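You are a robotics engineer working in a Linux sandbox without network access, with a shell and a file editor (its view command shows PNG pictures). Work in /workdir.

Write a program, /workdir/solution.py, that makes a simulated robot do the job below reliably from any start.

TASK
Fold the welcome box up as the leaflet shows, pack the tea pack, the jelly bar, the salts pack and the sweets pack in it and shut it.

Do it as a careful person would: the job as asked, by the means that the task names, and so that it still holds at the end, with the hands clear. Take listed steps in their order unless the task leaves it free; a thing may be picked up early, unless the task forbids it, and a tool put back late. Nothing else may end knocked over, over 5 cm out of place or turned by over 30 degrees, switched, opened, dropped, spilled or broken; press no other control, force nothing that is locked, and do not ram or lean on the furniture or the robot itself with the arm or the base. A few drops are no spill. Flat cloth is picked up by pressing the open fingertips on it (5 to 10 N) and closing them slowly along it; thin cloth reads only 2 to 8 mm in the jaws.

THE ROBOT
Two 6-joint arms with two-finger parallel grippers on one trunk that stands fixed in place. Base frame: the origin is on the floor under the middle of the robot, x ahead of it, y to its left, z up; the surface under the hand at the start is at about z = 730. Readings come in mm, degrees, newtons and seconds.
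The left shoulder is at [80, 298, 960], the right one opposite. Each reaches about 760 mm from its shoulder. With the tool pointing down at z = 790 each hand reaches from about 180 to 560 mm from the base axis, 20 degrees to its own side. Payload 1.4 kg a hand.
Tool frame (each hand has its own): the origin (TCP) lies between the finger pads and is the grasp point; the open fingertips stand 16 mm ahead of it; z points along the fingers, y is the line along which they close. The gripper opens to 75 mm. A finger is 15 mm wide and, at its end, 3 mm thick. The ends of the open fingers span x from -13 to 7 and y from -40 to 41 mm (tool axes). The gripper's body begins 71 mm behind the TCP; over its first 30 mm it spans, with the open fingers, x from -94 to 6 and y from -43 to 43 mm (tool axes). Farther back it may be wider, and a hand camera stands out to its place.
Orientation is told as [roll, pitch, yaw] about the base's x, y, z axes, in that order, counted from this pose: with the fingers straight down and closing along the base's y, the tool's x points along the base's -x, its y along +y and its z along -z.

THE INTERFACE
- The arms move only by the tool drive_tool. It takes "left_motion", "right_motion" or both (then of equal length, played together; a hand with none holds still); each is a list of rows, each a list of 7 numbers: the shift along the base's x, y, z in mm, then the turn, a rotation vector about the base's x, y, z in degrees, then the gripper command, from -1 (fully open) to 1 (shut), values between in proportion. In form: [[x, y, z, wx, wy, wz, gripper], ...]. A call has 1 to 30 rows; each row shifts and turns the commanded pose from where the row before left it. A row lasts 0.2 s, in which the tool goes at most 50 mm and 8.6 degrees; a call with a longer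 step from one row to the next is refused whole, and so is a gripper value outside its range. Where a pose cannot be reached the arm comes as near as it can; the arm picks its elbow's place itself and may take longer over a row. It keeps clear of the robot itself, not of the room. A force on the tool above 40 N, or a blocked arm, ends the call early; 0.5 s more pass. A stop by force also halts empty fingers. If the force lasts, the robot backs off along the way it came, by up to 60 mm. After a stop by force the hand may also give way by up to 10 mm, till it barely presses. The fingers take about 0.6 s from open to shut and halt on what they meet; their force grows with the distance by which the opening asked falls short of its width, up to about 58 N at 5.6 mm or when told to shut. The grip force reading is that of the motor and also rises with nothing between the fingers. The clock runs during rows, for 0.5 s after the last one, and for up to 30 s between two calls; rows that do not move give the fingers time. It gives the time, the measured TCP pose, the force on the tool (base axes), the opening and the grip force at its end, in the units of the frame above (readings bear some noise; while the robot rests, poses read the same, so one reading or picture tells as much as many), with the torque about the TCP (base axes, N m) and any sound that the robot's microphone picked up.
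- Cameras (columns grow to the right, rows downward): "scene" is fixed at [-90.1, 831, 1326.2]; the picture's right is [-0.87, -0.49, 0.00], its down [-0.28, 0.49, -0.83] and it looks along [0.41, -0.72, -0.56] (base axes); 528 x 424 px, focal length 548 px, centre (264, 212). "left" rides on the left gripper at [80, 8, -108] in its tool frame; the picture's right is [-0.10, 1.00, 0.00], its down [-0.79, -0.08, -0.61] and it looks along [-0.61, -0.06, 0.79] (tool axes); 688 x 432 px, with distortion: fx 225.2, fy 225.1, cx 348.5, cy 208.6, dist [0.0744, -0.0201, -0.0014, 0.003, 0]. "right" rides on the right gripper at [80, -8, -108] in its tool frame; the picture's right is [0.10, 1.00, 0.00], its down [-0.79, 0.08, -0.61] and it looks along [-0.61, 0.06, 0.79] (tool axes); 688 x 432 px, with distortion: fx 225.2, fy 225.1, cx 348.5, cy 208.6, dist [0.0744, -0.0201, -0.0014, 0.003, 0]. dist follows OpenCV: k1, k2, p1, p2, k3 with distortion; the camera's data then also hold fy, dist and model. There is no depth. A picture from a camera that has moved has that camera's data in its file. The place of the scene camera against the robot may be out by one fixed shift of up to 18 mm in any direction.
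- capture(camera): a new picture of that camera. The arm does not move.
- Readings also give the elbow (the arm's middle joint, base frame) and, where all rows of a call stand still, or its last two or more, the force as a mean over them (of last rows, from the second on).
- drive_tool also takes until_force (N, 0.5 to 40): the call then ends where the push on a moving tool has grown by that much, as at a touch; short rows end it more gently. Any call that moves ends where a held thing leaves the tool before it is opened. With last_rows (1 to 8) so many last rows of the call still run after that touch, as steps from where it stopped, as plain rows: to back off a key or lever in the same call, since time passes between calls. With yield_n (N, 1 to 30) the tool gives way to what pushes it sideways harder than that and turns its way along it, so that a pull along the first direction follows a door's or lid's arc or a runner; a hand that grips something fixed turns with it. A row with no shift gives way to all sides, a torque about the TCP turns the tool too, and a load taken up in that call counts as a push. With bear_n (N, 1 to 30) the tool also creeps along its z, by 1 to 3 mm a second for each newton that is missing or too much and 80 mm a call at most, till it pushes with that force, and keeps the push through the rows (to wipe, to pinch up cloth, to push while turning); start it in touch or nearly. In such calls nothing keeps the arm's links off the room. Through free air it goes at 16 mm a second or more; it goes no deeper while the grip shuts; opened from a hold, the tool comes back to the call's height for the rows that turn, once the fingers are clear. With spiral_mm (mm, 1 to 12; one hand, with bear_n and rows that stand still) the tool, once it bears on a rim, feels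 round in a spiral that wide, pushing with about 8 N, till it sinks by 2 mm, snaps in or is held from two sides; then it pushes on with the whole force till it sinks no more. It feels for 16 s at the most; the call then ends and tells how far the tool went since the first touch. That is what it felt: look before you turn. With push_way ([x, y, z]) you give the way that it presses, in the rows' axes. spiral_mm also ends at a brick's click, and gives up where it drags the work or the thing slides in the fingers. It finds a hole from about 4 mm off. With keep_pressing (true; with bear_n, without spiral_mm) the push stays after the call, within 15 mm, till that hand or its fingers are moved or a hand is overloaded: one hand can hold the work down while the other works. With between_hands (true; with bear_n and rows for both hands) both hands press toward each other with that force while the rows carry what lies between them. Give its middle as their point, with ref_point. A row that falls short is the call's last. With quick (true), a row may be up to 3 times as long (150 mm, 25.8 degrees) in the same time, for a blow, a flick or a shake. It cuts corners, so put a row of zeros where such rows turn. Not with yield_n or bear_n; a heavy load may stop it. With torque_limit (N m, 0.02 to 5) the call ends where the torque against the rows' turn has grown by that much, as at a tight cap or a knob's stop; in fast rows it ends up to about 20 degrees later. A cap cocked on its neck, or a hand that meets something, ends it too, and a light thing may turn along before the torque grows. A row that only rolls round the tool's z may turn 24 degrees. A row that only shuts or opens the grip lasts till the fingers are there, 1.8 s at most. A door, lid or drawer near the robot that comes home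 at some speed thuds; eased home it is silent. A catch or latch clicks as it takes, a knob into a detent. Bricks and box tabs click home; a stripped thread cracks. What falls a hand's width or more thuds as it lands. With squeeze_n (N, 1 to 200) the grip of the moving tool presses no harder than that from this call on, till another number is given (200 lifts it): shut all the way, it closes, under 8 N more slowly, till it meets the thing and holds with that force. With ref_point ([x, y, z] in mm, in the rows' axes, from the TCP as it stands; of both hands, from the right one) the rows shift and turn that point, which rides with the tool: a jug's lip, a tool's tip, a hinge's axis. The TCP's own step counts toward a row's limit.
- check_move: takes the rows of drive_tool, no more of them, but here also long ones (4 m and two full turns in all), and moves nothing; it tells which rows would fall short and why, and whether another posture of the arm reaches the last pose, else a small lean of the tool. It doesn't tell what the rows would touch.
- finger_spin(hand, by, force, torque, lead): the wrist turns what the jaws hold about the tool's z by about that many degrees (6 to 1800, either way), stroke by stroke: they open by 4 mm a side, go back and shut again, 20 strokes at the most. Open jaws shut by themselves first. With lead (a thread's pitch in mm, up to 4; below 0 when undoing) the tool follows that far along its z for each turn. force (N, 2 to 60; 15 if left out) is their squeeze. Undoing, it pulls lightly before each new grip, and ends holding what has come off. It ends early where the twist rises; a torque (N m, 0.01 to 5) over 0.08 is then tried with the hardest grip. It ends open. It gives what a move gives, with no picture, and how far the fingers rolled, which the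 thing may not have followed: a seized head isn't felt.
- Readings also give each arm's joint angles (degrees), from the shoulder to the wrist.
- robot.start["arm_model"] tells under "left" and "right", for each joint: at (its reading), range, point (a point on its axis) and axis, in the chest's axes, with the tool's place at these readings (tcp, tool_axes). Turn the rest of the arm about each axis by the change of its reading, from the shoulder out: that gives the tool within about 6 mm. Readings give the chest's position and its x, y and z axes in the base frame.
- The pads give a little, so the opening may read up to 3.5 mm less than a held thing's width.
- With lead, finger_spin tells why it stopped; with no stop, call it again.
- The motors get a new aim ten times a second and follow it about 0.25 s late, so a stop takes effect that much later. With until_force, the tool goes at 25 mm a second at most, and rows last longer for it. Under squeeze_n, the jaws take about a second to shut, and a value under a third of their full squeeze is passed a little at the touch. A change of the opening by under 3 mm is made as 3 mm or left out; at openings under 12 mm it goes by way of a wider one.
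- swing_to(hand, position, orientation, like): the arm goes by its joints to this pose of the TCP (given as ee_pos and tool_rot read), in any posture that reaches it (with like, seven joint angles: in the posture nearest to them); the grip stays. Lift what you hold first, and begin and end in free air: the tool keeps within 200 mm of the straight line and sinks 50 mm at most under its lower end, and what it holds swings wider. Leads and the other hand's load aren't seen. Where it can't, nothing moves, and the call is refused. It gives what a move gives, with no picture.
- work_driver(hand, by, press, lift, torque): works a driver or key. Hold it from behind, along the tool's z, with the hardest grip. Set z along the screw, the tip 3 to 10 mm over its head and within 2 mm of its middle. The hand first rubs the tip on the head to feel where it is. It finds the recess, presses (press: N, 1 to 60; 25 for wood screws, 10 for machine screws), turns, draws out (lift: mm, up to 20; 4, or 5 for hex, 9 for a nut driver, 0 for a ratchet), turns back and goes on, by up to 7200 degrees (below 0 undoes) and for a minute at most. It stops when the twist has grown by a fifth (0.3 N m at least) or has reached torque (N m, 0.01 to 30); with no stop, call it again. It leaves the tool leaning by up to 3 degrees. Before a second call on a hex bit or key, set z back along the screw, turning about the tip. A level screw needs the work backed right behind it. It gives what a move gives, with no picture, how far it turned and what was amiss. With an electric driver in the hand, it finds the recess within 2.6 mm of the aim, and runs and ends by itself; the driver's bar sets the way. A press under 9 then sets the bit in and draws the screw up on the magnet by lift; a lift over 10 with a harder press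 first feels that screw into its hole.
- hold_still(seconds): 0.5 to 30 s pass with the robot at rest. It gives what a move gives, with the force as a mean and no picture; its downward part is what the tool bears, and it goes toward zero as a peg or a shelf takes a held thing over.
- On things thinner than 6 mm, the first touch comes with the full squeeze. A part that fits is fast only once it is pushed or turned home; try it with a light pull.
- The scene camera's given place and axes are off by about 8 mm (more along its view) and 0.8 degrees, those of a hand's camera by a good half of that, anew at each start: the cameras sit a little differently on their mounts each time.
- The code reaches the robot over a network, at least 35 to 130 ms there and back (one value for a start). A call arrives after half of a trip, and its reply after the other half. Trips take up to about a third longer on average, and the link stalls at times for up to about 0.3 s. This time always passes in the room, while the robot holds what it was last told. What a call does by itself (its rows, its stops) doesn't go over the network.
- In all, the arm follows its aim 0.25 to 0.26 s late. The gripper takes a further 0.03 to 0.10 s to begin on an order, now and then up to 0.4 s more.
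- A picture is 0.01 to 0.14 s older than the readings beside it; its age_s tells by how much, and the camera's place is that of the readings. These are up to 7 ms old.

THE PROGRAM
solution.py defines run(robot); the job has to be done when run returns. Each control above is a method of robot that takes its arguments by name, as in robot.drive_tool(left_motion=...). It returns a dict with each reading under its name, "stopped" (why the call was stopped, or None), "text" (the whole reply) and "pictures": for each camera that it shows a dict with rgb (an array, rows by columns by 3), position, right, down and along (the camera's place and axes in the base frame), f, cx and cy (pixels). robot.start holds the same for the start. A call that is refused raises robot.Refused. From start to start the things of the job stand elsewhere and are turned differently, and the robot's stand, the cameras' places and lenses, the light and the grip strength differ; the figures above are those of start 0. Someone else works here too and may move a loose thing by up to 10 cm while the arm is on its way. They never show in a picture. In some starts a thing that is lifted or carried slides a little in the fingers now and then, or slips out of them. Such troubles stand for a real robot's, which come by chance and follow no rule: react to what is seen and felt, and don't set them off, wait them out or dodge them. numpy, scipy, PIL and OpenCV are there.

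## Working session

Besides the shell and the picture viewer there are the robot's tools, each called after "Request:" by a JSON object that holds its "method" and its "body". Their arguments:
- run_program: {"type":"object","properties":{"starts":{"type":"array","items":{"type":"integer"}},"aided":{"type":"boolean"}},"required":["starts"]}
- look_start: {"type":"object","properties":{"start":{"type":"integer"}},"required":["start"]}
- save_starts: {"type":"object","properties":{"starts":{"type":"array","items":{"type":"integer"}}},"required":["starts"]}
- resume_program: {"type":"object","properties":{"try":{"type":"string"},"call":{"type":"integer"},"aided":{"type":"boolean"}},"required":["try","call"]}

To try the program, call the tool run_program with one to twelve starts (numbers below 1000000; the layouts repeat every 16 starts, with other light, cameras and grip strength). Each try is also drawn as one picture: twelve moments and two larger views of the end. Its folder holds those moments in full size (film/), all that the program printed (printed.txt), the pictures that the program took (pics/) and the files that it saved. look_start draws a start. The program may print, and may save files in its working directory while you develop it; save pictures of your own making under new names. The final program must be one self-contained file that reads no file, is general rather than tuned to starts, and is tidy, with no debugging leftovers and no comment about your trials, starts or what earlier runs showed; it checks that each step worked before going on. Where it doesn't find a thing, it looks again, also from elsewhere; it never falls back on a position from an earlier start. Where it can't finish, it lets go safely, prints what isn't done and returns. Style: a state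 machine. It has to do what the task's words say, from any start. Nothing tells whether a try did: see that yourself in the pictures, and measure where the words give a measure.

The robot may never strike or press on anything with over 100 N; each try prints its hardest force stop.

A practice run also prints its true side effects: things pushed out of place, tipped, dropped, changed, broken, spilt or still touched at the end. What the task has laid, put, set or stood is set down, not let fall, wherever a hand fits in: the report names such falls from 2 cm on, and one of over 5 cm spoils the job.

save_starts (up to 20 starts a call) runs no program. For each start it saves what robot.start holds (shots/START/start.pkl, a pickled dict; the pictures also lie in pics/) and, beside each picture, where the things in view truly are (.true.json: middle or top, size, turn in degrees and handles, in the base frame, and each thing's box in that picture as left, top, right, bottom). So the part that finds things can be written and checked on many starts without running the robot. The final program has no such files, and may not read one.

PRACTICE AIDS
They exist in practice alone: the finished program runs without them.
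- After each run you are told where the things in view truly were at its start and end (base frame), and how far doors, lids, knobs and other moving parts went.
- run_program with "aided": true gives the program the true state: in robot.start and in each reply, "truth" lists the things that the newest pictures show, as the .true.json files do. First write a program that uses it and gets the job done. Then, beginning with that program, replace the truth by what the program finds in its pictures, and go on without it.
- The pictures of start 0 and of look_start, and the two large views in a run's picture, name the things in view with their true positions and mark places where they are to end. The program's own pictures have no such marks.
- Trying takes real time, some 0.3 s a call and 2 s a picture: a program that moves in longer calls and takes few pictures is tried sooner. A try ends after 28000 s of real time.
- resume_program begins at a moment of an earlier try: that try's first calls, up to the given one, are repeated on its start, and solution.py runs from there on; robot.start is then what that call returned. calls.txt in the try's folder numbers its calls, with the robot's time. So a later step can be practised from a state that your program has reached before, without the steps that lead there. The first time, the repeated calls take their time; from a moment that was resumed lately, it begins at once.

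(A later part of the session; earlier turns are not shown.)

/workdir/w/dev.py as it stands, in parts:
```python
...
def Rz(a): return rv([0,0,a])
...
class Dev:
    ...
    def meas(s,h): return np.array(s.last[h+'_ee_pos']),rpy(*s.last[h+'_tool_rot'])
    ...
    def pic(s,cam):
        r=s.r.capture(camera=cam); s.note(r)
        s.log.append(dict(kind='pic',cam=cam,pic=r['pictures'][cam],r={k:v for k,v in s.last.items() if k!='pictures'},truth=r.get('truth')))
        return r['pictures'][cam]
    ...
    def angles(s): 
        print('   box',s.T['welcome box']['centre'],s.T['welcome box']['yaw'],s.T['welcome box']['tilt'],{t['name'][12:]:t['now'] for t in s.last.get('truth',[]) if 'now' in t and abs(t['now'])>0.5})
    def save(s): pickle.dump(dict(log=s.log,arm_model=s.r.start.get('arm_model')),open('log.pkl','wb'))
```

```bash
cd /workdir; head -12 runs/003_start13/printed.txt; python3 - <<'E'
import pickle
L=pickle.load(open('runs/003_start13/log.pkl','rb'))['log']
for l in L[:8]:
    if l['kind']=='go': print(l['r']['text'][:900],'\n')
E
```

```text
t=2.4 l p [300.3 452.1 961.5] rpy [0.4 0.1 0.1] err [0.3 2.1 1.5] [0.4 0.1 0.1] F [1.3 0.6 0. ] w 74.9 
t=2.4 r p [ 299.4 -450.   960.4] rpy [-0.6  0.1  0. ] err [-0.6 -0.   0.4] [-0.6  0.1  0. ] F [-0.4  0.7  0.2] w 74.9 
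t=4.8 l p [392.  143.3 937.9] rpy [-0.1 10.  -0.2] err [-38.  123.3   7.9] [-0.1 -5.  -0.2] F [-0.3  0.1 -1.7] w 0.0 
t=5.8 l p [392.7 142.4 931.4] rpy [-0.3 11.  -0.2] err [-37.3 122.4  51.4] [ -0.3 -19.   -0.1] F [-1.2 -0.3  0.3] w 0.0 
t=7.8 l p [391.8 163.4 899.3] rpy [ -0.2   1.8 -44.7] err [-38.2 123.4  49.3] [-13.  -12.8   0.3] F [ 0.8 -0.9 -0.3] w 0.0 
t=9.8 l p [361.3  94.4 900.3] rpy [ -0.3  -8.2 -89.7] err [-38.7 124.4  50.3] [-18.2   0.3   0.3] F [ 1.9 -0.9  0.2] w 0.0 
t=11.6 l p [361.7 123.5 900.2] rpy [ -0.4 -43.1 -89.7] err [-38.3 123.5  50.2] [-18.1   0.3   0.1] F [ 1.4  0.1 -0.2] w 0.0 
t=13.8 l p [341.2 182.4 852.2] rpy [ -0.5 -18.8 -45. ] err [-38.8 122.4  52.2] [-13.6 -12.9  -0.1] F [ 0.4 -0.2  0.6] w 0.0 
t=16.8 l p [380.7 222.3 900.6] rpy [-0.5 -8.4 39.6] err [-39.3 122.3  50.6] [ 11.4 -14.5  -0.4] F [-1.2 -0.2 -0.7] w 0.0 
t=19.0 l p [360.3 223.5 899.7] rpy [ 30.7 -15.7  -9.2] err [-39.7 123.5  49.7] [ -0.6 -15.7  -9. ] F [ 0.8 -0.5 -0.1] w 0.0 
t=21.4 l p [362.4 173.2 902.4] rpy [-31.7 -16.3   9.3] err [-37.6 123.2  52.4] [ -0.4 -16.4   9. ] F [ 0.1 -0.5  0.7] w 0.0 
t=23.0 l p [461.5 174.2 872.5] rpy [ -0.5 -18.5   0.2] err [-38.5 124.2  52.5] [ -0.5 -18.5   0.1] F [ 0.  -1.2 -0.5] w 0.0 
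time_s: 2.4
left_ee_pos: [300.3, 452.1, 961.5]
left_tool_rot: [0.4, 0.1, 0.1]
left_contact_force: [1.3, 0.6, 0.0]
left_wrist_torque: [0.01, -0.02, 0.01]
left_gripper_width: 74.9
left_grasp_force: 0.0
left_joint angles: [-28.0, 11.0, 0.0, 96.7, 72.2, 90.4, -27.8]
left_elbow: [122.1, 332.9, 1218.9]
right_ee_pos: [299.4, -450.0, 960.4]
right_tool_rot: [-0.6, 0.1, 0.0]
right_contact_force: [-0.4, 0.7, 0.2]
right_wrist_torque: [-0.02, -0.02, 0.0]
right_gripper_width: 74.9
right_grasp_force: 0.1
right_joint angles: [-27.6, 10.6, 0.0, 97.4, 71.8, 90.6, -27.6]
right_elbow: [120.9, -331.9, 1219.3]
left joints allow a turn about the tool's z of: [90.0, -150.0]
right joints allow a turn about the tool's z of: [150.0, -90.0]
chest position: [-0.0, -0.1, 959.8]
chest axes: [[1.0, 0.0, 0.0], [0.0, 1.0, 0.0], [0.0, 0.0, 1.0]] 

time_s: 4.8
left_ee_pos: [392.0, 143.3, 937.9]
left_tool_rot: [-0.1, 10.0, -0.2]
left_contact_force: [-0.3, 0.1, -1.7]
left_wrist_torque: [-0.01, 0.0, -0.01]
left_gripper_width: 0.0
left_grasp_force: 40.5
left_joint angles: [21.1, 41.0, 0.0, 60.9, 87.3, 86.3, 20.7]
left_elbow: [240.1, 230.0, 1159.1]
left hand out of reach, approached as far as the arm can: row 8 (row 8: joint 4 at its end (1 is at the shoulder); short by 38.0 mm and 2.0 degrees)
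right_ee_pos: [299.2, -450.4, 960.4]
right_tool_rot: [-0.5, 0.1, -0.1]
right_contact_force: [-0.2, 0.5, -0.2]
right_wrist_torque: [-0.03, 0.01, -0.01]
right_gripper_width: 74.9
right_grasp_force: 0.1
right_joint angles: [-27.7, 10.7, 0.0, 97.4, 71.8, 90.5, -27.6]
right_elbow: [120.9, -331.9, 1219.3]
left joints allow a turn about the tool's z of: [140.0, -100.0]
chest position: [-0.0, -0.1, 959.8]
chest axes: [[1.0, -0.0001, 0.0], [0.0001, 1.0, 0 

time_s: 5.8
left_ee_pos: [392.7, 142.4, 931.4]
left_tool_rot: [-0.3, 11.0, -0.2]
left_contact_force: [-1.2, -0.3, 0.3]
left_wrist_torque: [-0.02, -0.03, 0.02]
left_gripper_width: 0.0
left_grasp_force: 40.6
left_joint angles: [21.0, 42.3, 0.0, 60.5, 87.3, 85.8, 20.4]
left_elbow: [245.0, 229.2, 1155.1]
left hand out of reach, approached as far as the arm can: row 1 (row 1: joint 4 at its end (1 is at the shoulder); short by 20.0 mm and 6.0 degrees)
right_ee_pos: [299.3, -450.4, 960.4]
right_tool_rot: [-0.5, 0.1, -0.1]
right_contact_force: [0.3, 0.4, -0.2]
right_wrist_torque: [0.02, 0.02, 0.0]
right_gripper_width: 74.9
right_grasp_force: 0.0
right_joint angles: [-27.7, 10.7, 0.0, 97.4, 71.8, 90.5, -27.6]
right_elbow: [120.9, -331.9, 1219.3]
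left joints allow a turn about the tool's z of: [140.0, -100.0]
chest position: [-0.0, -0.1, 959.8]
chest axes: [[1.0, 0.0, 0.0], [0.0, 1.0, 0.0], [0.0, 

time_s: 7.8
left_ee_pos: [391.8, 163.4, 899.3]
left_tool_rot: [-0.2, 1.8, -44.7]
left_contact_force: [0.8, -0.9, -0.3]
left_wrist_torque: [0.0, 0.03, -0.02]
left_gripper_width: 0.0
left_grasp_force: 40.9
left_joint angles: [25.0, 31.8, 0.0, 82.5, 67.4, 90.4, -19.7]
left_elbow: [204.1, 233.0, 1183.9]
right_ee_pos: [299.3, -450.4, 960.4]
right_tool_rot: [-0.5, 0.1, -0.1]
right_contact_force: [-0.7, -0.3, -0.7]
right_wrist_torque: [0.01, -0.03, -0.01]
right_gripper_width: 74.9
right_grasp_force: 0.1
right_joint angles: [-27.7, 10.7, 0.0, 97.4, 71.8, 90.5, -27.6]
right_elbow: [120.9, -331.9, 1219.3]
left joints allow a turn about the tool's z of: [100.0, -140.0]
chest position: [-0.0, -0.1, 959.8]
chest axes: [[1.0, 0.0, 0.0], [0.0, 1.0, 0.0], [0.0, 0.0, 1.0]] 
```

```bash
cd /workdir; cat > w/vis0.py <<'E'
import sys; sys.path.insert(0,'/workdir/w')
from dev import *
import cv2
def cam_pose(pic):
    R=np.array([pic['right'],pic['down'],pic['along']],float).T
    u,_,vt=np.linalg.svd(R); return np.array(pic['position'],float),u@vt
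def proj(pic,P,pose=None):
    c,R=pose if pose is not None else cam_pose(pic)
    X=(np.asarray(P,float)-c)@R; z=np.maximum(X[...,2],1e-3); x=X[...,0]/z;y=X[...,1]/z
    if 'dist' in pic:
        k1,k2,p1,p2,k3=pic['dist']; r2=np.minimum(x*x+y*y,4); g=1+r2*(k1+r2*(k2+r2*k3))
        x,y=x*g+2*p1*x*y+p2*(r2+2*x*x),y*g+p1*(r2+2*y*y)+2*p2*x*y
    return np.stack([pic['f']*x+pic['cx'],pic.get('fy',pic['f'])*y+pic['cy']],-1)
def rect(pic,c,Rb,pose=None,s=2.5,ext=(-140,300,-240,240),z=1):
    X,Y=np.meshgrid(np.arange(ext[0],ext[1],1/s),np.arange(ext[2],ext[3],1/s))
    P=np.stack([X,Y,0*X+z],-1)@Rb.T+c
    uv=proj(pic,P,pose).astype(np.float32)
    return cv2.remap(pic['rgb'],uv[...,0],uv[...,1],cv2.INTER_CUBIC)
E
python3 - <<'E'
import sys; sys.path.insert(0,'/workdir/w')
from vis0 import *
L=[l for l in pickle.load(open('runs/003_start13/log.pkl','rb'))['log'] if l['kind']=='pic']
ims=[l['pic']['rgb'] for l in L[17:26]]
m=np.vstack([np.hstack(ims[i*3:i*3+3]) for i in range(3)]); cv2.imwrite('w/t.png',m[...,::-1])
im=rect(L[0]['pic'],np.array([361,-5,731.]),Rz(-1))
cv2.imwrite('w/t2.png',im[...,::-1])
E
```

```text
(no output)
```

View /workdir/w/t.png

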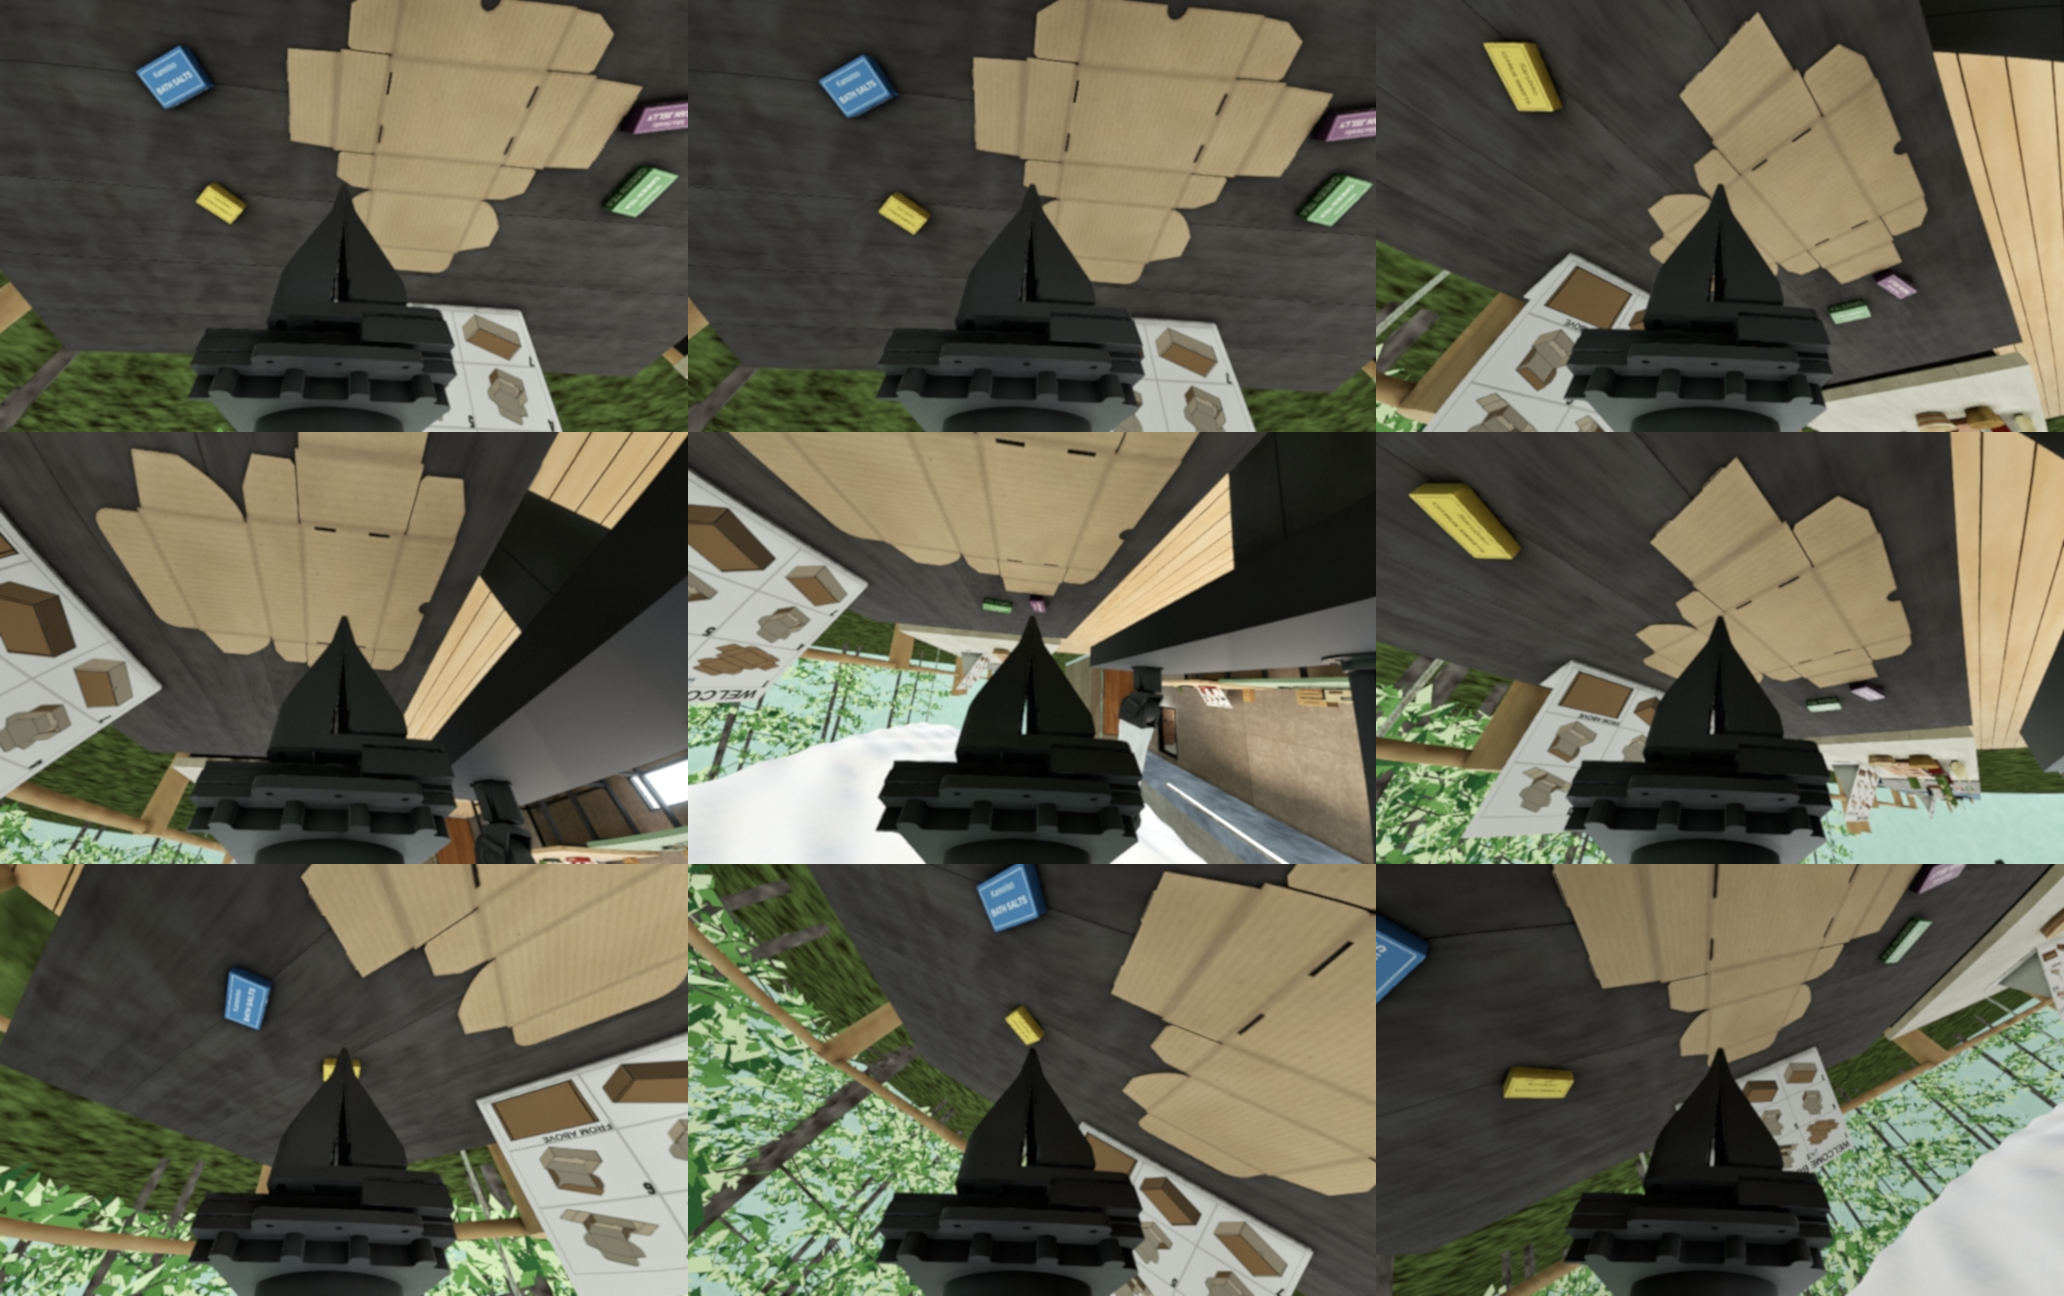

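View /workdir/w/t2.png

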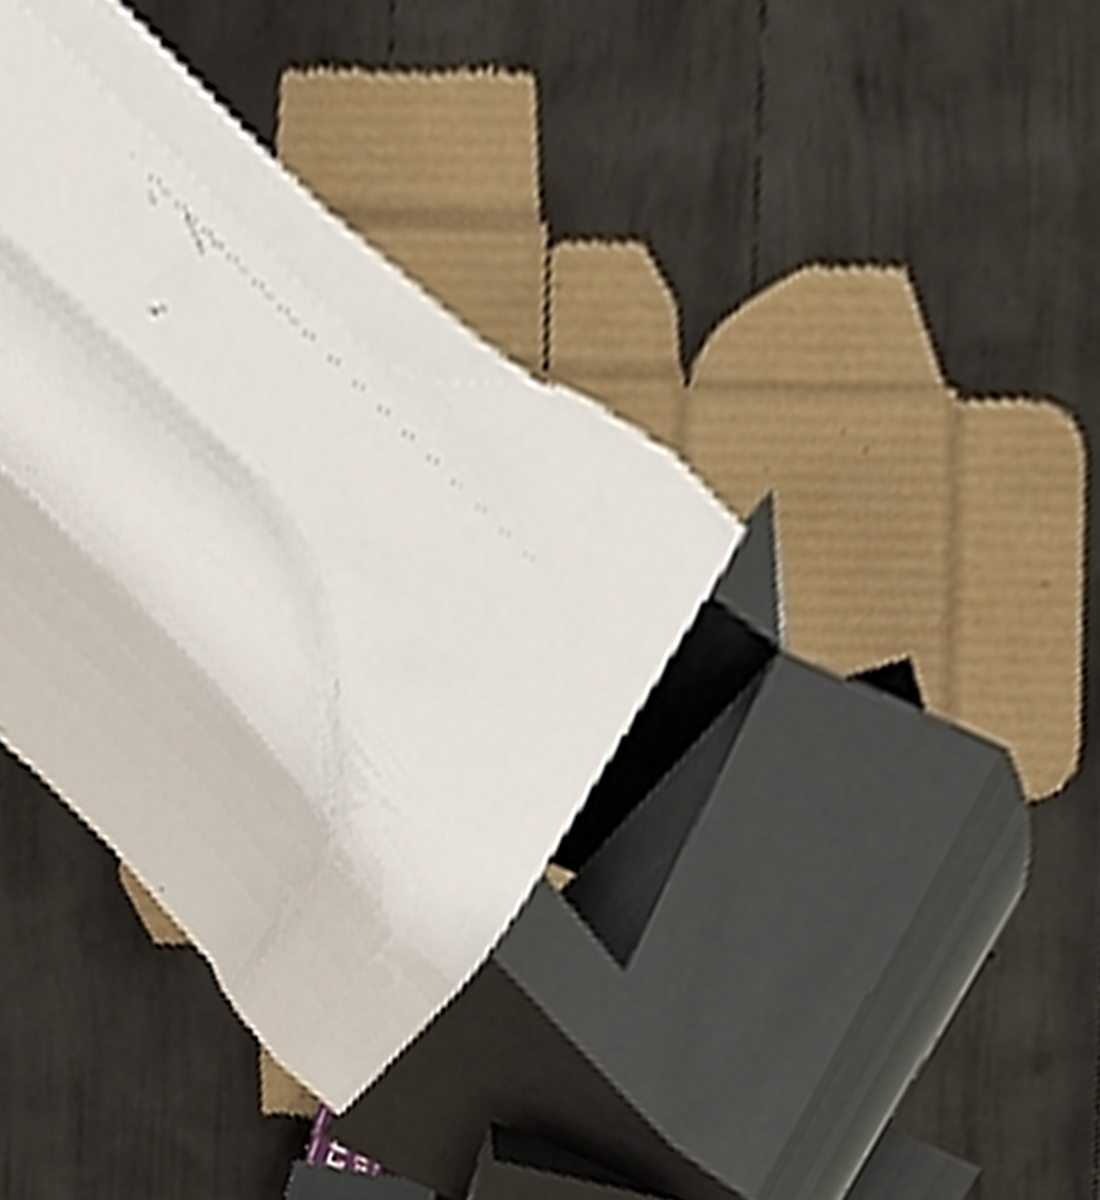

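```bash
cd /workdir; cat >> w/vis0.py <<'E'
from scipy import ndimage as ndi
from scipy.optimize import least_squares
HALF=[(-113,10),(-113,91),(-109,120),(-96,140),(-58,140),(-56,140),(-55,150),(-53,156),(-50,210),(50,210),(53,156),(55,150),(56,140),(58,140),(96,140),(109,120),(113,91),(114,86),(123,103),(140,120),(163,133),(203,133),(220,86),(223,80),(258,80),(270,74),(275,62)]
def outline(half=None):
    h=np.array(half if half is not None else HALF,float); return np.vstack([h,(h*[1,-1])[::-1]])
def samples(poly,step=4):
    P=[];N=[]
    for a,b in zip(poly[:-1],poly[1:]):
        L=np.linalg.norm(b-a)
        if L<8: continue
        t=(b-a)/L; n=np.array([-t[1],t[0]])
        for u in np.arange(3,L-2.9,step): P.append(a+t*u);N.append(n)
    return np.array(P),np.array(N)
def cardness(rgb):
    f=rgb.astype(np.float32); return f[...,0]*1.0+f[...,1]*0.3-f[...,2]*1.0
def fit_cam(pic,c,Rb,pose=None,poly=None,rngs=(30,20,10,5,3,3)):
    P,N=samples(outline() if poly is None else poly)
    P3=np.c_[P,0*P[:,0]+1]@Rb.T+c; N3=np.c_[N,0*P[:,0]]@Rb.T
    c0,Rc0=pose or cam_pose(pic); x=np.zeros(6)
    f=pic['rgb'].astype(np.float32); g=f[...,0]; card=(f[...,0]-f[...,2]>30)&(f[...,0]>f[...,1])&(f[...,0]<1.45*f[...,1])
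    H,W=g.shape
    mk=lambda x:(c0+x[:3],rv(x[3:])@Rc0)
    for rg in rngs:
        ps=mk(x); uv=proj(pic,P3,ps); T3=np.cross([0,0,1],N3); t=proj(pic,P3+T3,ps)-uv; t/=np.linalg.norm(t,axis=1)[:,None]+1e-9
        n=np.c_[-t[:,1],t[:,0]]; n*=np.sign(((proj(pic,P3+N3,ps)-uv)*n).sum(1))[:,None]
        s=np.arange(-rg-3,rg+3.01,0.5); S=uv[:,None]+n[:,None]*s[None,:,None]
        v=ndi.map_coordinates(g,[S[...,1],S[...,0]],order=1,mode='nearest'); cd=ndi.map_coordinates(card.astype(np.float32),[S[...,1],S[...,0]],order=1)
        d=(v[:,4:-8]-v[:,8:-4])*(cd[:,:-12]>0.5)*(v[:,12:]>35)*(cd[:,12:]<.5); ss=s[6:-6]
        k=np.argmax(d*np.exp(-(ss/rg)**2/2),1); i=np.arange(len(k))
        ok=(d[i,k]>25)&(uv[:,0]>4)&(uv[:,0]<W-4)&(uv[:,1]>4)&(uv[:,1]<H-4)&(((P3-ps[0])@ps[1])[:,2]>20)
        w=np.maximum(d-0.6*d[i,k][:,None],0)*(np.abs(ss[None]-ss[k][:,None])<2.1); e=(w*ss).sum(1)/(w.sum(1)+1e-9)
        tgt=uv+n*e[:,None]
        res=lambda x:np.r_[((proj(pic,P3[ok],mk(x))-tgt[ok])*n[ok]).sum(1),x[:3]/30,x[3:]/6]
        x=least_squares(res,x,loss='soft_l1' if rg>8 else 'cauchy',f_scale=max(.5,rg/8)).x
    r=res(x)[:-6]
    return mk(x),x,ok.sum(),np.median(np.abs(r))
E
python3 - <<'E'
import sys; sys.path.insert(0,'/workdir/w')
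from vis0 import *
L=[l for l in pickle.load(open('runs/003_start13/log.pkl','rb'))['log'] if l['kind']=='pic']
c=np.array([361,-5,731.]);Rb=Rz(-1)
acc=0;ws=0;out=[]
for l in L[1:]:
    ps,x,n,e=fit_cam(l['pic'],c,Rb); h=l['cam']
    p=np.array(l['r'][h+'_ee_pos']); c0,Rc=cam_pose(l['pic'])
    dp=ps[0]+rv(x[3:])@(p-c0)-p
    print(h,p,np.array(l['r'][h+'_tool_rot']),'cam',x,'tcp',dp,n,round(e,2))
    out.append((l,ps))
pickle.dump(out,open('w/fit3.pkl','wb'))
E
```

```text
left [392.  143.3 937.9] [-0.1 10.  -0.2] cam [ 4.4 -7.8  1.7  0.5  2.4  7.5] tcp [-0.1  0.9 -0.7] 277 0.58
left [392.7 142.4 931.4] [-0.3 11.  -0.2] cam [ 4.  -7.3  0.9  0.5  2.3  7.5] tcp [-0.4  1.  -1.4] 266 0.63
left [391.8 163.4 899.3] [ -0.2   1.8 -44.7] cam [-0.9 -2.8  3.1  0.5  3.6  7.2] tcp [-1.   4.4 -0.5] 264 0.37
left [361.3  94.4 900.3] [ -0.3  -8.2 -89.7] cam [-10.2   8.8  -3.    1.5   4.1   7.3] tcp [-5.  10.7 -5.1] 262 0.32
left [361.7 123.5 900.2] [ -0.4 -43.1 -89.7] cam [-12.4   7.8  -3.2   0.    7.2   4.5] tcp [-5.1  7.5 -2.7] 246 0.22
left [341.2 182.4 852.2] [ -0.5 -18.8 -45. ] cam [-7.6 -1.1  0.8 -1.4  4.7  6.2] tcp [-5.3  4.8 -3.1] 274 0.3
left [380.7 222.3 900.6] [-0.5 -8.4 39.6] cam [11.  -5.   0.6 -2.2  1.6  6.6] tcp [ 1.8 -0.3 -3.6] 136 0.27
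left [360.3 223.5 899.7] [ 30.7 -15.7  -9.2] cam [ 3.9 -4.4 -7.7 -2.5  0.2  6.5] tcp [-0.4  4.4 -9.6] 170 0.23
left [362.4 173.2 902.4] [-31.7 -16.3   9.3] cam [ 1.7 -5.8  4.4 -3.2  5.2  4.8] tcp [-0.7 -0.4 -3. ] 223 0.32
left [461.5 174.2 872.5] [ -0.5 -18.5   0.2] cam [ 0.8 -7.5  2.2 -2.4  3.   6.8] tcp [-3.1  1.9 -3.4] 172 0.27
left [282.9 172.9 871. ] [ -0.3 -18.1   0.1] cam [ 2.4 -7.2 -0.2 -1.9  3.   6.6] tcp [-1.5  2.4 -5.7] 260 0.31
left [360.1 174.3 872. ] [ -0.5 -18.8   0.1] cam [ 1.9 -5.8 -3.5 -2.6  2.5  5.9] tcp [-1.1  1.9 -8.1] 220 0.3
left [361.9 173.4 822.1] [ -0.3 -18.7   0.2] cam [ 2.9 -5.1 -2.3 -2.6  2.7  6. ] tcp [-0.3  2.7 -7.1] 213 0.27
left [359.4 175.3 868.8] [ -0.1 -18.2   0. ] cam [ 2.5 -4.5 -4.1 -2.6  2.5  6. ] tcp [-0.6  3.2 -8.7] 211 0.33
left [360.3 222.9 868.6] [ -0.2 -18.3  19.9] cam [ 6.6 -6.8 -1.3 -3.   1.9  6.1] tcp [ 0.4 -0.1 -6.4] 154 0.26
left [359.9 173.4 869.7] [  0.1 -18.5   0.4] cam [ 2.  -5.  -4.  -2.5  2.5  6.4] tcp [-1.1  3.5 -8.5] 218 0.28
right [ 390.3 -144.2  939.1] [ 0.  10.2  0.2] cam [ -6.2   3.8 -13.    0.2  -2.8  -0.7] tcp [-0.3  3.5 -9.9] 253 0.34
right [ 388.9 -143.7  928.2] [ 0.  12.3 -0.1] cam [-5.4 14.9 -5.  -1.3 -2.2 -0.8] tcp [-0.6 11.3 -3. ] 271 0.57
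right [ 390.9 -163.9  896.2] [ 0.4  2.7 44.6] cam [-5.4  9.6 -1.8 -0.9 -1.7 -0.7] tcp [-1.4  7.4 -1.2] 286 0.43
right [361.6 -94.9 897.1] [ 0.6 -7.3 89.7] cam [-9.3  8.   0.3 -1.  -1.7 -1.2] tcp [-4.4  6.4 -1.4] 250 0.39
right [ 360.3 -123.8  897.7] [  0.4 -41.9  89.6] cam [-9.3 -0.5 -0.8 -0.5 -1.4 -0.8] tcp [-6.9 -0.6 -2. ] 212 0.13
right [ 341.9 -183.4  849.6] [  0.1 -17.7  45.1] cam [-5.9  7.2  0.4 -0.6 -1.6 -0.9] tcp [-2.5  5.3  1.5] 295 0.25
right [ 379.5 -222.9  897.7] [  0.4  -7.6 -39.7] cam [-0.9 15.1  5.  -1.5 -1.  -1.3] tcp [-0.5 10.9  7.8] 141 0.22
right [ 360.2 -223.5  896.5] [-30.6 -15.1   8.8] cam [-1.7  9.9 -6.5 -0.2 -2.1 -1. ] tcp [ 0.4  7.8 -2.3] 190 0.31
right [ 359.  -172.3  897.4] [ 31.3 -15.   -8.6] cam [-8.  13.6  4.1 -1.4 -1.4 -1.4] tcp [-5.3  9.3  5.6] 224 0.29
right [ 458.9 -175.2  868.8] [  0.4 -17.5  -0.3] cam [-4.5 13.7 -1.2 -1.  -1.8 -1.7] tcp [-2.   9.   2.1] 165 0.34
right [ 281.  -171.8  868.3] [  0.5 -17.4  -0.1] cam [-3.9 12.9 -1.5 -0.6 -1.8 -1.2] tcp [-1.4  9.8  1.8] 301 0.38
right [ 357.  -173.9  868.1] [  0.2 -17.6  -0.2] cam [-2.6  9.2 -6.1 -0.3 -2.3 -0.8] tcp [ 0.5  7.2 -1.7] 217 0.35
right [ 359.9 -173.4  817.9] [  0.3 -17.7  -0.3] cam [-3.4  8.1 -6.4 -0.1 -2.3 -0.8] tcp [-0.2  6.4 -2.1] 209 0.32
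right [ 359.8 -172.3  865.7] [  0.1 -17.3   0. ] cam [-2.9  9.9 -6.  -0.4 -2.2 -0.9] tcp [ 0.2  7.6 -1.9] 215 0.29
right [ 360.8 -221.3  867.4] [  0.4 -17.6 -20. ] cam [-4.9 13.2  6.1 -0.8 -1.1 -1.4] tcp [-4.1  9.6  8.6] 168 0.23
right [ 359.8 -174.1  867.2] [  0.1 -17.2  -0.3] cam [-3.   9.9 -6.  -0.4 -2.2 -1. ] tcp [ 0.2  7.3 -1.8] 215 0.31
```

```bash
cd /workdir; python3 - <<'E'
import sys; sys.path.insert(0,'/workdir/w')
from vis0 import *
out=pickle.load(open('w/fit3.pkl','rb'))
c=np.array([361,-5,731.]);Rb=Rz(-1)
s=4;ext=(-125,285,-220,220)
X,Y=np.meshgrid(np.arange(ext[0],ext[1],1/s),np.arange(ext[2],ext[3],1/s)); P=np.stack([X,Y,0*X+1],-1)@Rb.T+c
acc=0;W=0
for l,ps in out:
    im=rect(l['pic'],c,Rb,ps,s,ext).astype(np.float32)
    uv=proj(l['pic'],P,ps); D=P-ps[0]; dist=np.linalg.norm(D,axis=-1); z=D@ps[1][:,2]
    ok=(uv[...,0]>2)&(uv[...,0]<685)&(uv[...,1]>2)&(uv[...,1]<430)&(z>20)&~((uv[...,1]>175)&(np.abs(uv[...,0]-345)<(uv[...,1]-165)*1.2))
    w=ok*((-D[...,2]/dist)/np.maximum(z,20)*100)**6
    acc=acc+im*w[...,None];W=W+w
acc=acc+acc[::-1];W=W+W[::-1]
m=(acc/(W[...,None]+1e-12)).astype(np.uint8)[880:].copy()
for x in range(-120,285,20):
    cv2.line(m,((x-ext[0])*s,0),((x-ext[0])*s,880),(60,160,255),1); cv2.putText(m,str(x),((x-ext[0])*s+2,870),0,0.45,(255,255,255))
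for y in range(0,220,20):
    cv2.line(m,(0,y*s),(2000,y*s),(60,160,255),1); cv2.putText(m,str(y),(1600,y*s+14),0,0.45,(255,255,255))
cv2.imwrite('w/t.png',m[...,::-1])
E
```

```text
(no output)
```

View /workdir/w/t.png

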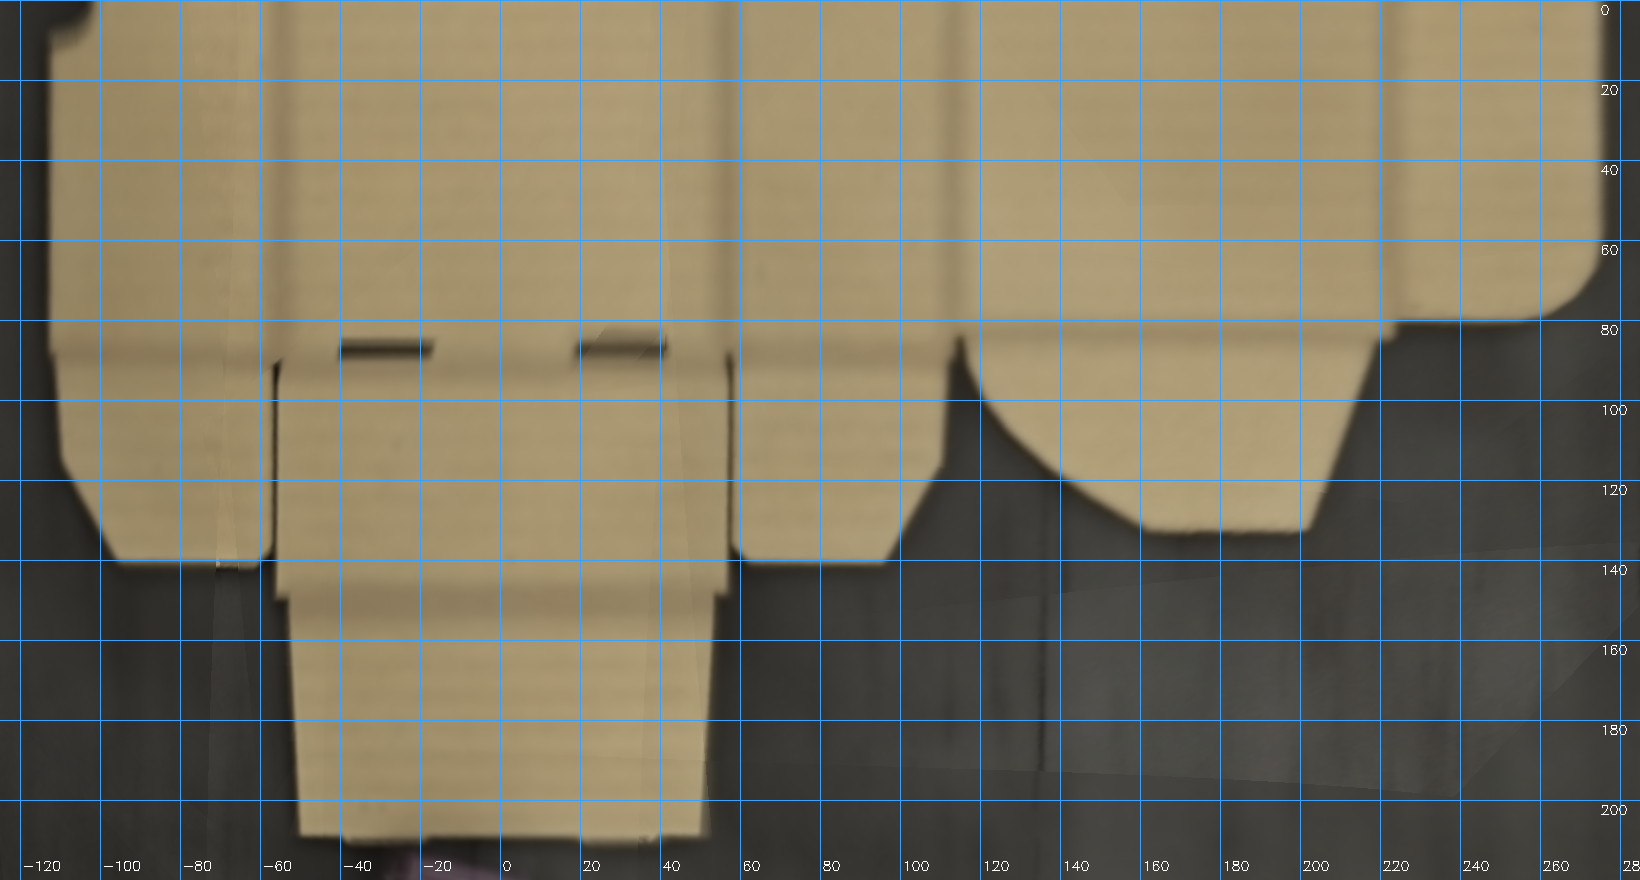

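```bash
cd /workdir; python3 - <<'E'
import re
s=open('w/vis0.py').read()
s=re.sub(r"HALF=\[.*\]\n","HALF=[(-112.7,11),(-112.7,89),(-111.5,90),(-109.5,116),(-95.5,140.5),(-61,140.5),(-56,140.5),(-56,150),(-53,150),(-50,209),(-39.5,209),(-38,210.7),(-19.5,210.7),(-18,209),(18,209),(19.5,210.7),(38,210.7),(39.5,209),(50,209),(53,150),(56,150),(56,140.5),(61,140.5),(96,140.5),(110,116),(112,90),(116,85),(117,92),(121,100),(128,109),(140,119.5),(161,132.8),(202.3,132.8),(219,85),(223,85),(223,80.3),(255,80.3),(265,77.6),(272.6,70),(275.3,60),(275.3,0.01)]\n",s)
open('w/vis0.py','w').write(s)
E
cat > w/t2.py <<'E'
import sys; sys.path.insert(0,'/workdir/w')
from vis0 import *
D=pickle.load(open('runs/003_start13/log.pkl','rb')); L=D['log']
K={h:Kin(D['arm_model'][h]) for h in('left','right')}
c=np.array([361,-5,731.]);Rb=Rz(-1)
out=pickle.load(open('w/fit3.pkl','rb'))
np.set_printoptions(precision=2)
for h in K:
  prev=None
  for l,ps in out:
    if l['cam']!=h: continue
    ps,x,n,e=fit_cam(l['pic'],c,Rb,ps,rngs=(5,3,3))
    p=np.array(l['r'][h+'_ee_pos']); R=rpy(*l['r'][h+'_tool_rot']); c0,Rc=cam_pose(l['pic'])
    dR=ps[1]@Rc.T; pt=ps[0]+dR@(p-c0); q=np.array(l['r'][h+'_joint angles'])[IDX]
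    qt,_,_=K[h].ik(pt,dR@R,q)
    print(h,q.round(0),'dq',qt-q,'dir',np.sign(q-prev).astype(int) if prev is not None else '',n,round(e,2)); prev=q
E
python3 w/t2.py
```

```text
left [21. 41. 61. 87. 86. 21.] dq [-1.14  1.23 -1.02  0.7  -1.28  6.18] dir  264 0.39
left [21. 42. 60. 87. 86. 20.] dq [-1.28  1.01 -0.39  0.7  -1.45  6.06] dir [-1  1 -1  0 -1 -1] 257 0.47
left [ 25.  32.  82.  67.  90. -20.] dq [-1.84  3.02 -3.64  3.95 -1.39  5.35] dir [ 1 -1  1 -1  1 -1] 250 0.34
left [ 37.  24.  93.  58.  83. -53.] dq [-1.71  1.78 -0.99  2.53 -0.84  5.59] dir [ 1 -1  1 -1 -1 -1] 255 0.24
left [ 17.  10. 117.  38.  49. -67.] dq [-1.67  1.93 -1.62  3.29 -1.31  4.55] dir [-1 -1  1 -1 -1 -1] 236 0.17
left [ 22.   8. 126.  29.  82. -22.] dq [-2.08  1.81 -1.29  2.39 -1.79  4.98] dir [ 1 -1  1 -1  1  1] 265 0.28
left [ 11.  16. 104.  55.  96.  50.] dq [-0.98  1.25 -2.06  3.31 -1.81  6.42] dir [-1  1 -1  1  1  1] 121 0.15
left [ 29.  16. 109.  52. 124.  23.] dq [-2.09  1.39  0.1   0.05 -1.9   5.26] dir [ 1  1  1 -1  1 -1] 161 0.14
left [  8.   3. 126.  26.  64.  18.] dq [-1.44  2.11 -0.55  0.8  -2.11  5.15] dir [-1 -1  1 -1 -1 -1] 211 0.21
left [18. 29. 93. 41. 95. 17.] dq [-1.35  1.14 -1.26  2.5  -1.45  5.93] dir [ 1  1 -1  1  1 -1] 164 0.19
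left [ 31.  -4. 134.  35.  99.  30.] dq [-2.56  1.84 -0.08  0.48 -2.07  4.61] dir [ 1 -1  1 -1  1  1] 247 0.25
left [ 23.   9. 119.  34.  97.  22.] dq [-2.04  1.66  0.01  0.2  -2.25  4.72] dir [-1  1 -1 -1 -1 -1] 210 0.21
left [ 23.  16. 125.  22.  97.  22.] dq [-2.08  2.05 -0.86  0.79 -2.23  4.84] dir [ 0  1  1 -1  1  1] 202 0.16
left [ 23.  10. 119.  34.  97.  22.] dq [-2.25  1.71 -0.06  0.15 -2.26  4.64] dir [-1 -1 -1  1 -1 -1] 205 0.18
left [ 15.   8. 122.  35. 100.  34.] dq [-1.79  1.9  -0.4   0.3  -2.33  5.14] dir [-1 -1  1  1  1  1] 149 0.18
left [ 24.  10. 119.  34.  98.  23.] dq [-2.24  1.61  0.07  0.2  -2.1   4.87] dir [ 1  1 -1 -1 -1 -1] 208 0.17
right [21. 41. 61. 88. 86. 21.] dq [ 0.76 -2.74  5.91 -5.85  0.77  1.65] dir  239 0.28
right [21. 43. 61. 88. 86. 21.] dq [ 2.07 -1.69  2.96 -3.37  1.52  3.18] dir [-1  1  0  1 -1  0] 255 0.48
right [ 25.  33.  82.  68.  90. -20.] dq [ 1.67 -1.01  2.03 -2.37  1.51  2.7 ] dir [ 1 -1  1 -1  1 -1] 274 0.32
right [ 37.  24.  93.  59.  84. -53.] dq [ 2.   -0.87  1.93 -2.39  2.09  3.12] dir [ 1 -1  1 -1 -1 -1] 243 0.24
right [ 18.  10. 117.  38.  50. -66.] dq [ 0.96 -2.39  3.26 -2.96  1.43  1.53] dir [-1 -1  1 -1 -1 -1] 206 0.09
right [ 22.   9. 126.  29.  83. -22.] dq [ 1.94 -1.18  1.26 -1.61  1.97  2.39] dir [ 1 -1  1 -1  1  1] 284 0.24
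right [ 10.  16. 104.  55.  96.  50.] dq [ 2.36 -0.89 -0.22  0.4   1.75  3.35] dir [-1  1 -1  1  1  1] 134 0.1
right [ 29.  17. 109.  52. 124.  23.] dq [ 1.43  0.12  1.17 -2.03  1.37  2.77] dir [ 1  1  1 -1  1 -1] 180 0.29
right [  8.   4. 126.  27.  64.  18.] dq [ 2.83 -3.07  2.03 -1.58  3.12  3.44] dir [-1 -1  1 -1 -1 -1] 210 0.23
right [18. 29. 93. 41. 95. 17.] dq [ 1.86 -1.23  2.01 -2.24  2.32  2.68] dir [ 1  1 -1  1  1 -1] 158 0.16
right [ 31.  -4. 134.  34.  98.  30.] dq [ 2.86 -0.11  0.27 -0.94  2.35  3.42] dir [ 1 -1  1 -1  1  1] 288 0.3
right [ 24.  10. 119.  34.  97.  23.] dq [ 2.29 -0.99  1.87 -2.47  2.41  2.87] dir [-1  1 -1 -1 -1 -1] 208 0.26
right [ 23.  17. 124.  23.  97.  23.] dq [ 1.73 -0.54  1.72 -2.93  1.7   2.25] dir [-1  1  1 -1  1 -1] 200 0.2
right [ 24.  11. 118.  34.  97.  23.] dq [ 2.34 -0.93  1.73 -2.34  2.27  2.9 ] dir [ 1 -1 -1  1  0  0] 206 0.27
right [ 15.   8. 122.  36. 100.  34.] dq [ 2.64 -1.48  0.41  0.5   2.14  3.68] dir [-1 -1  1  1  1  1] 159 0.15
right [ 23.  11. 118.  35.  97.  23.] dq [ 2.13 -1.01  1.75 -2.34  2.31  2.93] dir [ 1  1 -1 -1 -1 -1] 205 0.24
```

```bash
cd /workdir; cat >> w/vis0.py <<'E'
class DevV(Dev):
    def __init__(s,robot):
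        super().__init__(robot); s.E={h:(np.zeros(3),np.eye(3)) for h in('left','right')}
    def look(s,h,box=None):
        pic=s.pic(h); c,Rb=box or s.box(); p,R=s.meas(h); c0,Rc=cam_pose(pic)
        dp,dR=s.E[h]; ps,x,n,e=fit_cam(pic,c,Rb,(p+dp+dR@(c0-p),dR@Rc))
        dR=ps[1]@Rc.T; s.E[h]=(ps[0]+dR@(p-c0)-p,dR); print('   look',h,s.E[h][0],lg(dR),n,round(e,2))
    def at(s,h,tip,R,g=None,off=(0,0,16),box=None):
        c,Rb=box or s.B; Rw=Rb@R; p=c+Rb@np.array(tip,float)-Rw@np.array(off,float); dp,dR=s.E[h]
        return (p-dp,dR.T@Rw)+((g,) if g is not None else ())
    def by(s,h,d,g=None):
        p,R=s.cmd[h]; return (p+s.B[1]@np.array(d,float),R)+((g,) if g is not None else ())
    def tip(s,h,off=(0,0,16)):
        c,Rb=s.B;p,R=s.meas(h);dp,dR=s.E[h]; return Rb.T@(p+dp+dR@R@np.array(off,float)-c)
E
cat > solution.py <<'E'
import sys; sys.path.insert(0,'/workdir/w')
from vis0 import *
def run(robot):
    d=DevV(robot); d.B=d.box()
    RL=rpy(-15,0,0); RR=rpy(0,-20,60); oL=(-3,37.5,16)
    d.go(left=[d.at('left',(0,230,130),RL,-1,oL)],right=[d.at('right',(0,-60,130),RR,1)],v=200)
    d.look('left'); d.look('right')
    d.go(left=[d.at('left',(0,228,30),RL,-1,oL)],right=[d.at('right',(0,-40,30),RR,1)])
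    d.look('left'); d.look('right')
    d.go(left=[d.at('left',(0,228,15),RL,-1,oL)],right=[d.at('right',(0,-40,12),RR,1)])
    for i in range(8):
        d.go(right=[d.by('right',(0,0,-3))]); print(d.tip('right'))
    d.look('right'); print(d.tip('right'))
    for i in range(7):
        d.go(left=[d.by('left',(0,0,-3))]); print(d.tip('left',oL))
    d.look('left'); print(d.tip('left',oL))
    for i in range(7):
        d.go(left=[d.by('left',(0,-4,0))]); print(d.tip('left',oL)); d.angles()
    d.pic('left');d.pic('scene')
    for i in range(8):
        d.go(left=[d.by('left',(0,-1,4))]); print(d.tip('left',oL)); d.angles()
    d.pic('left');d.pic('scene');d.angles()
    d.save()
E
```

```text
(no output)
```

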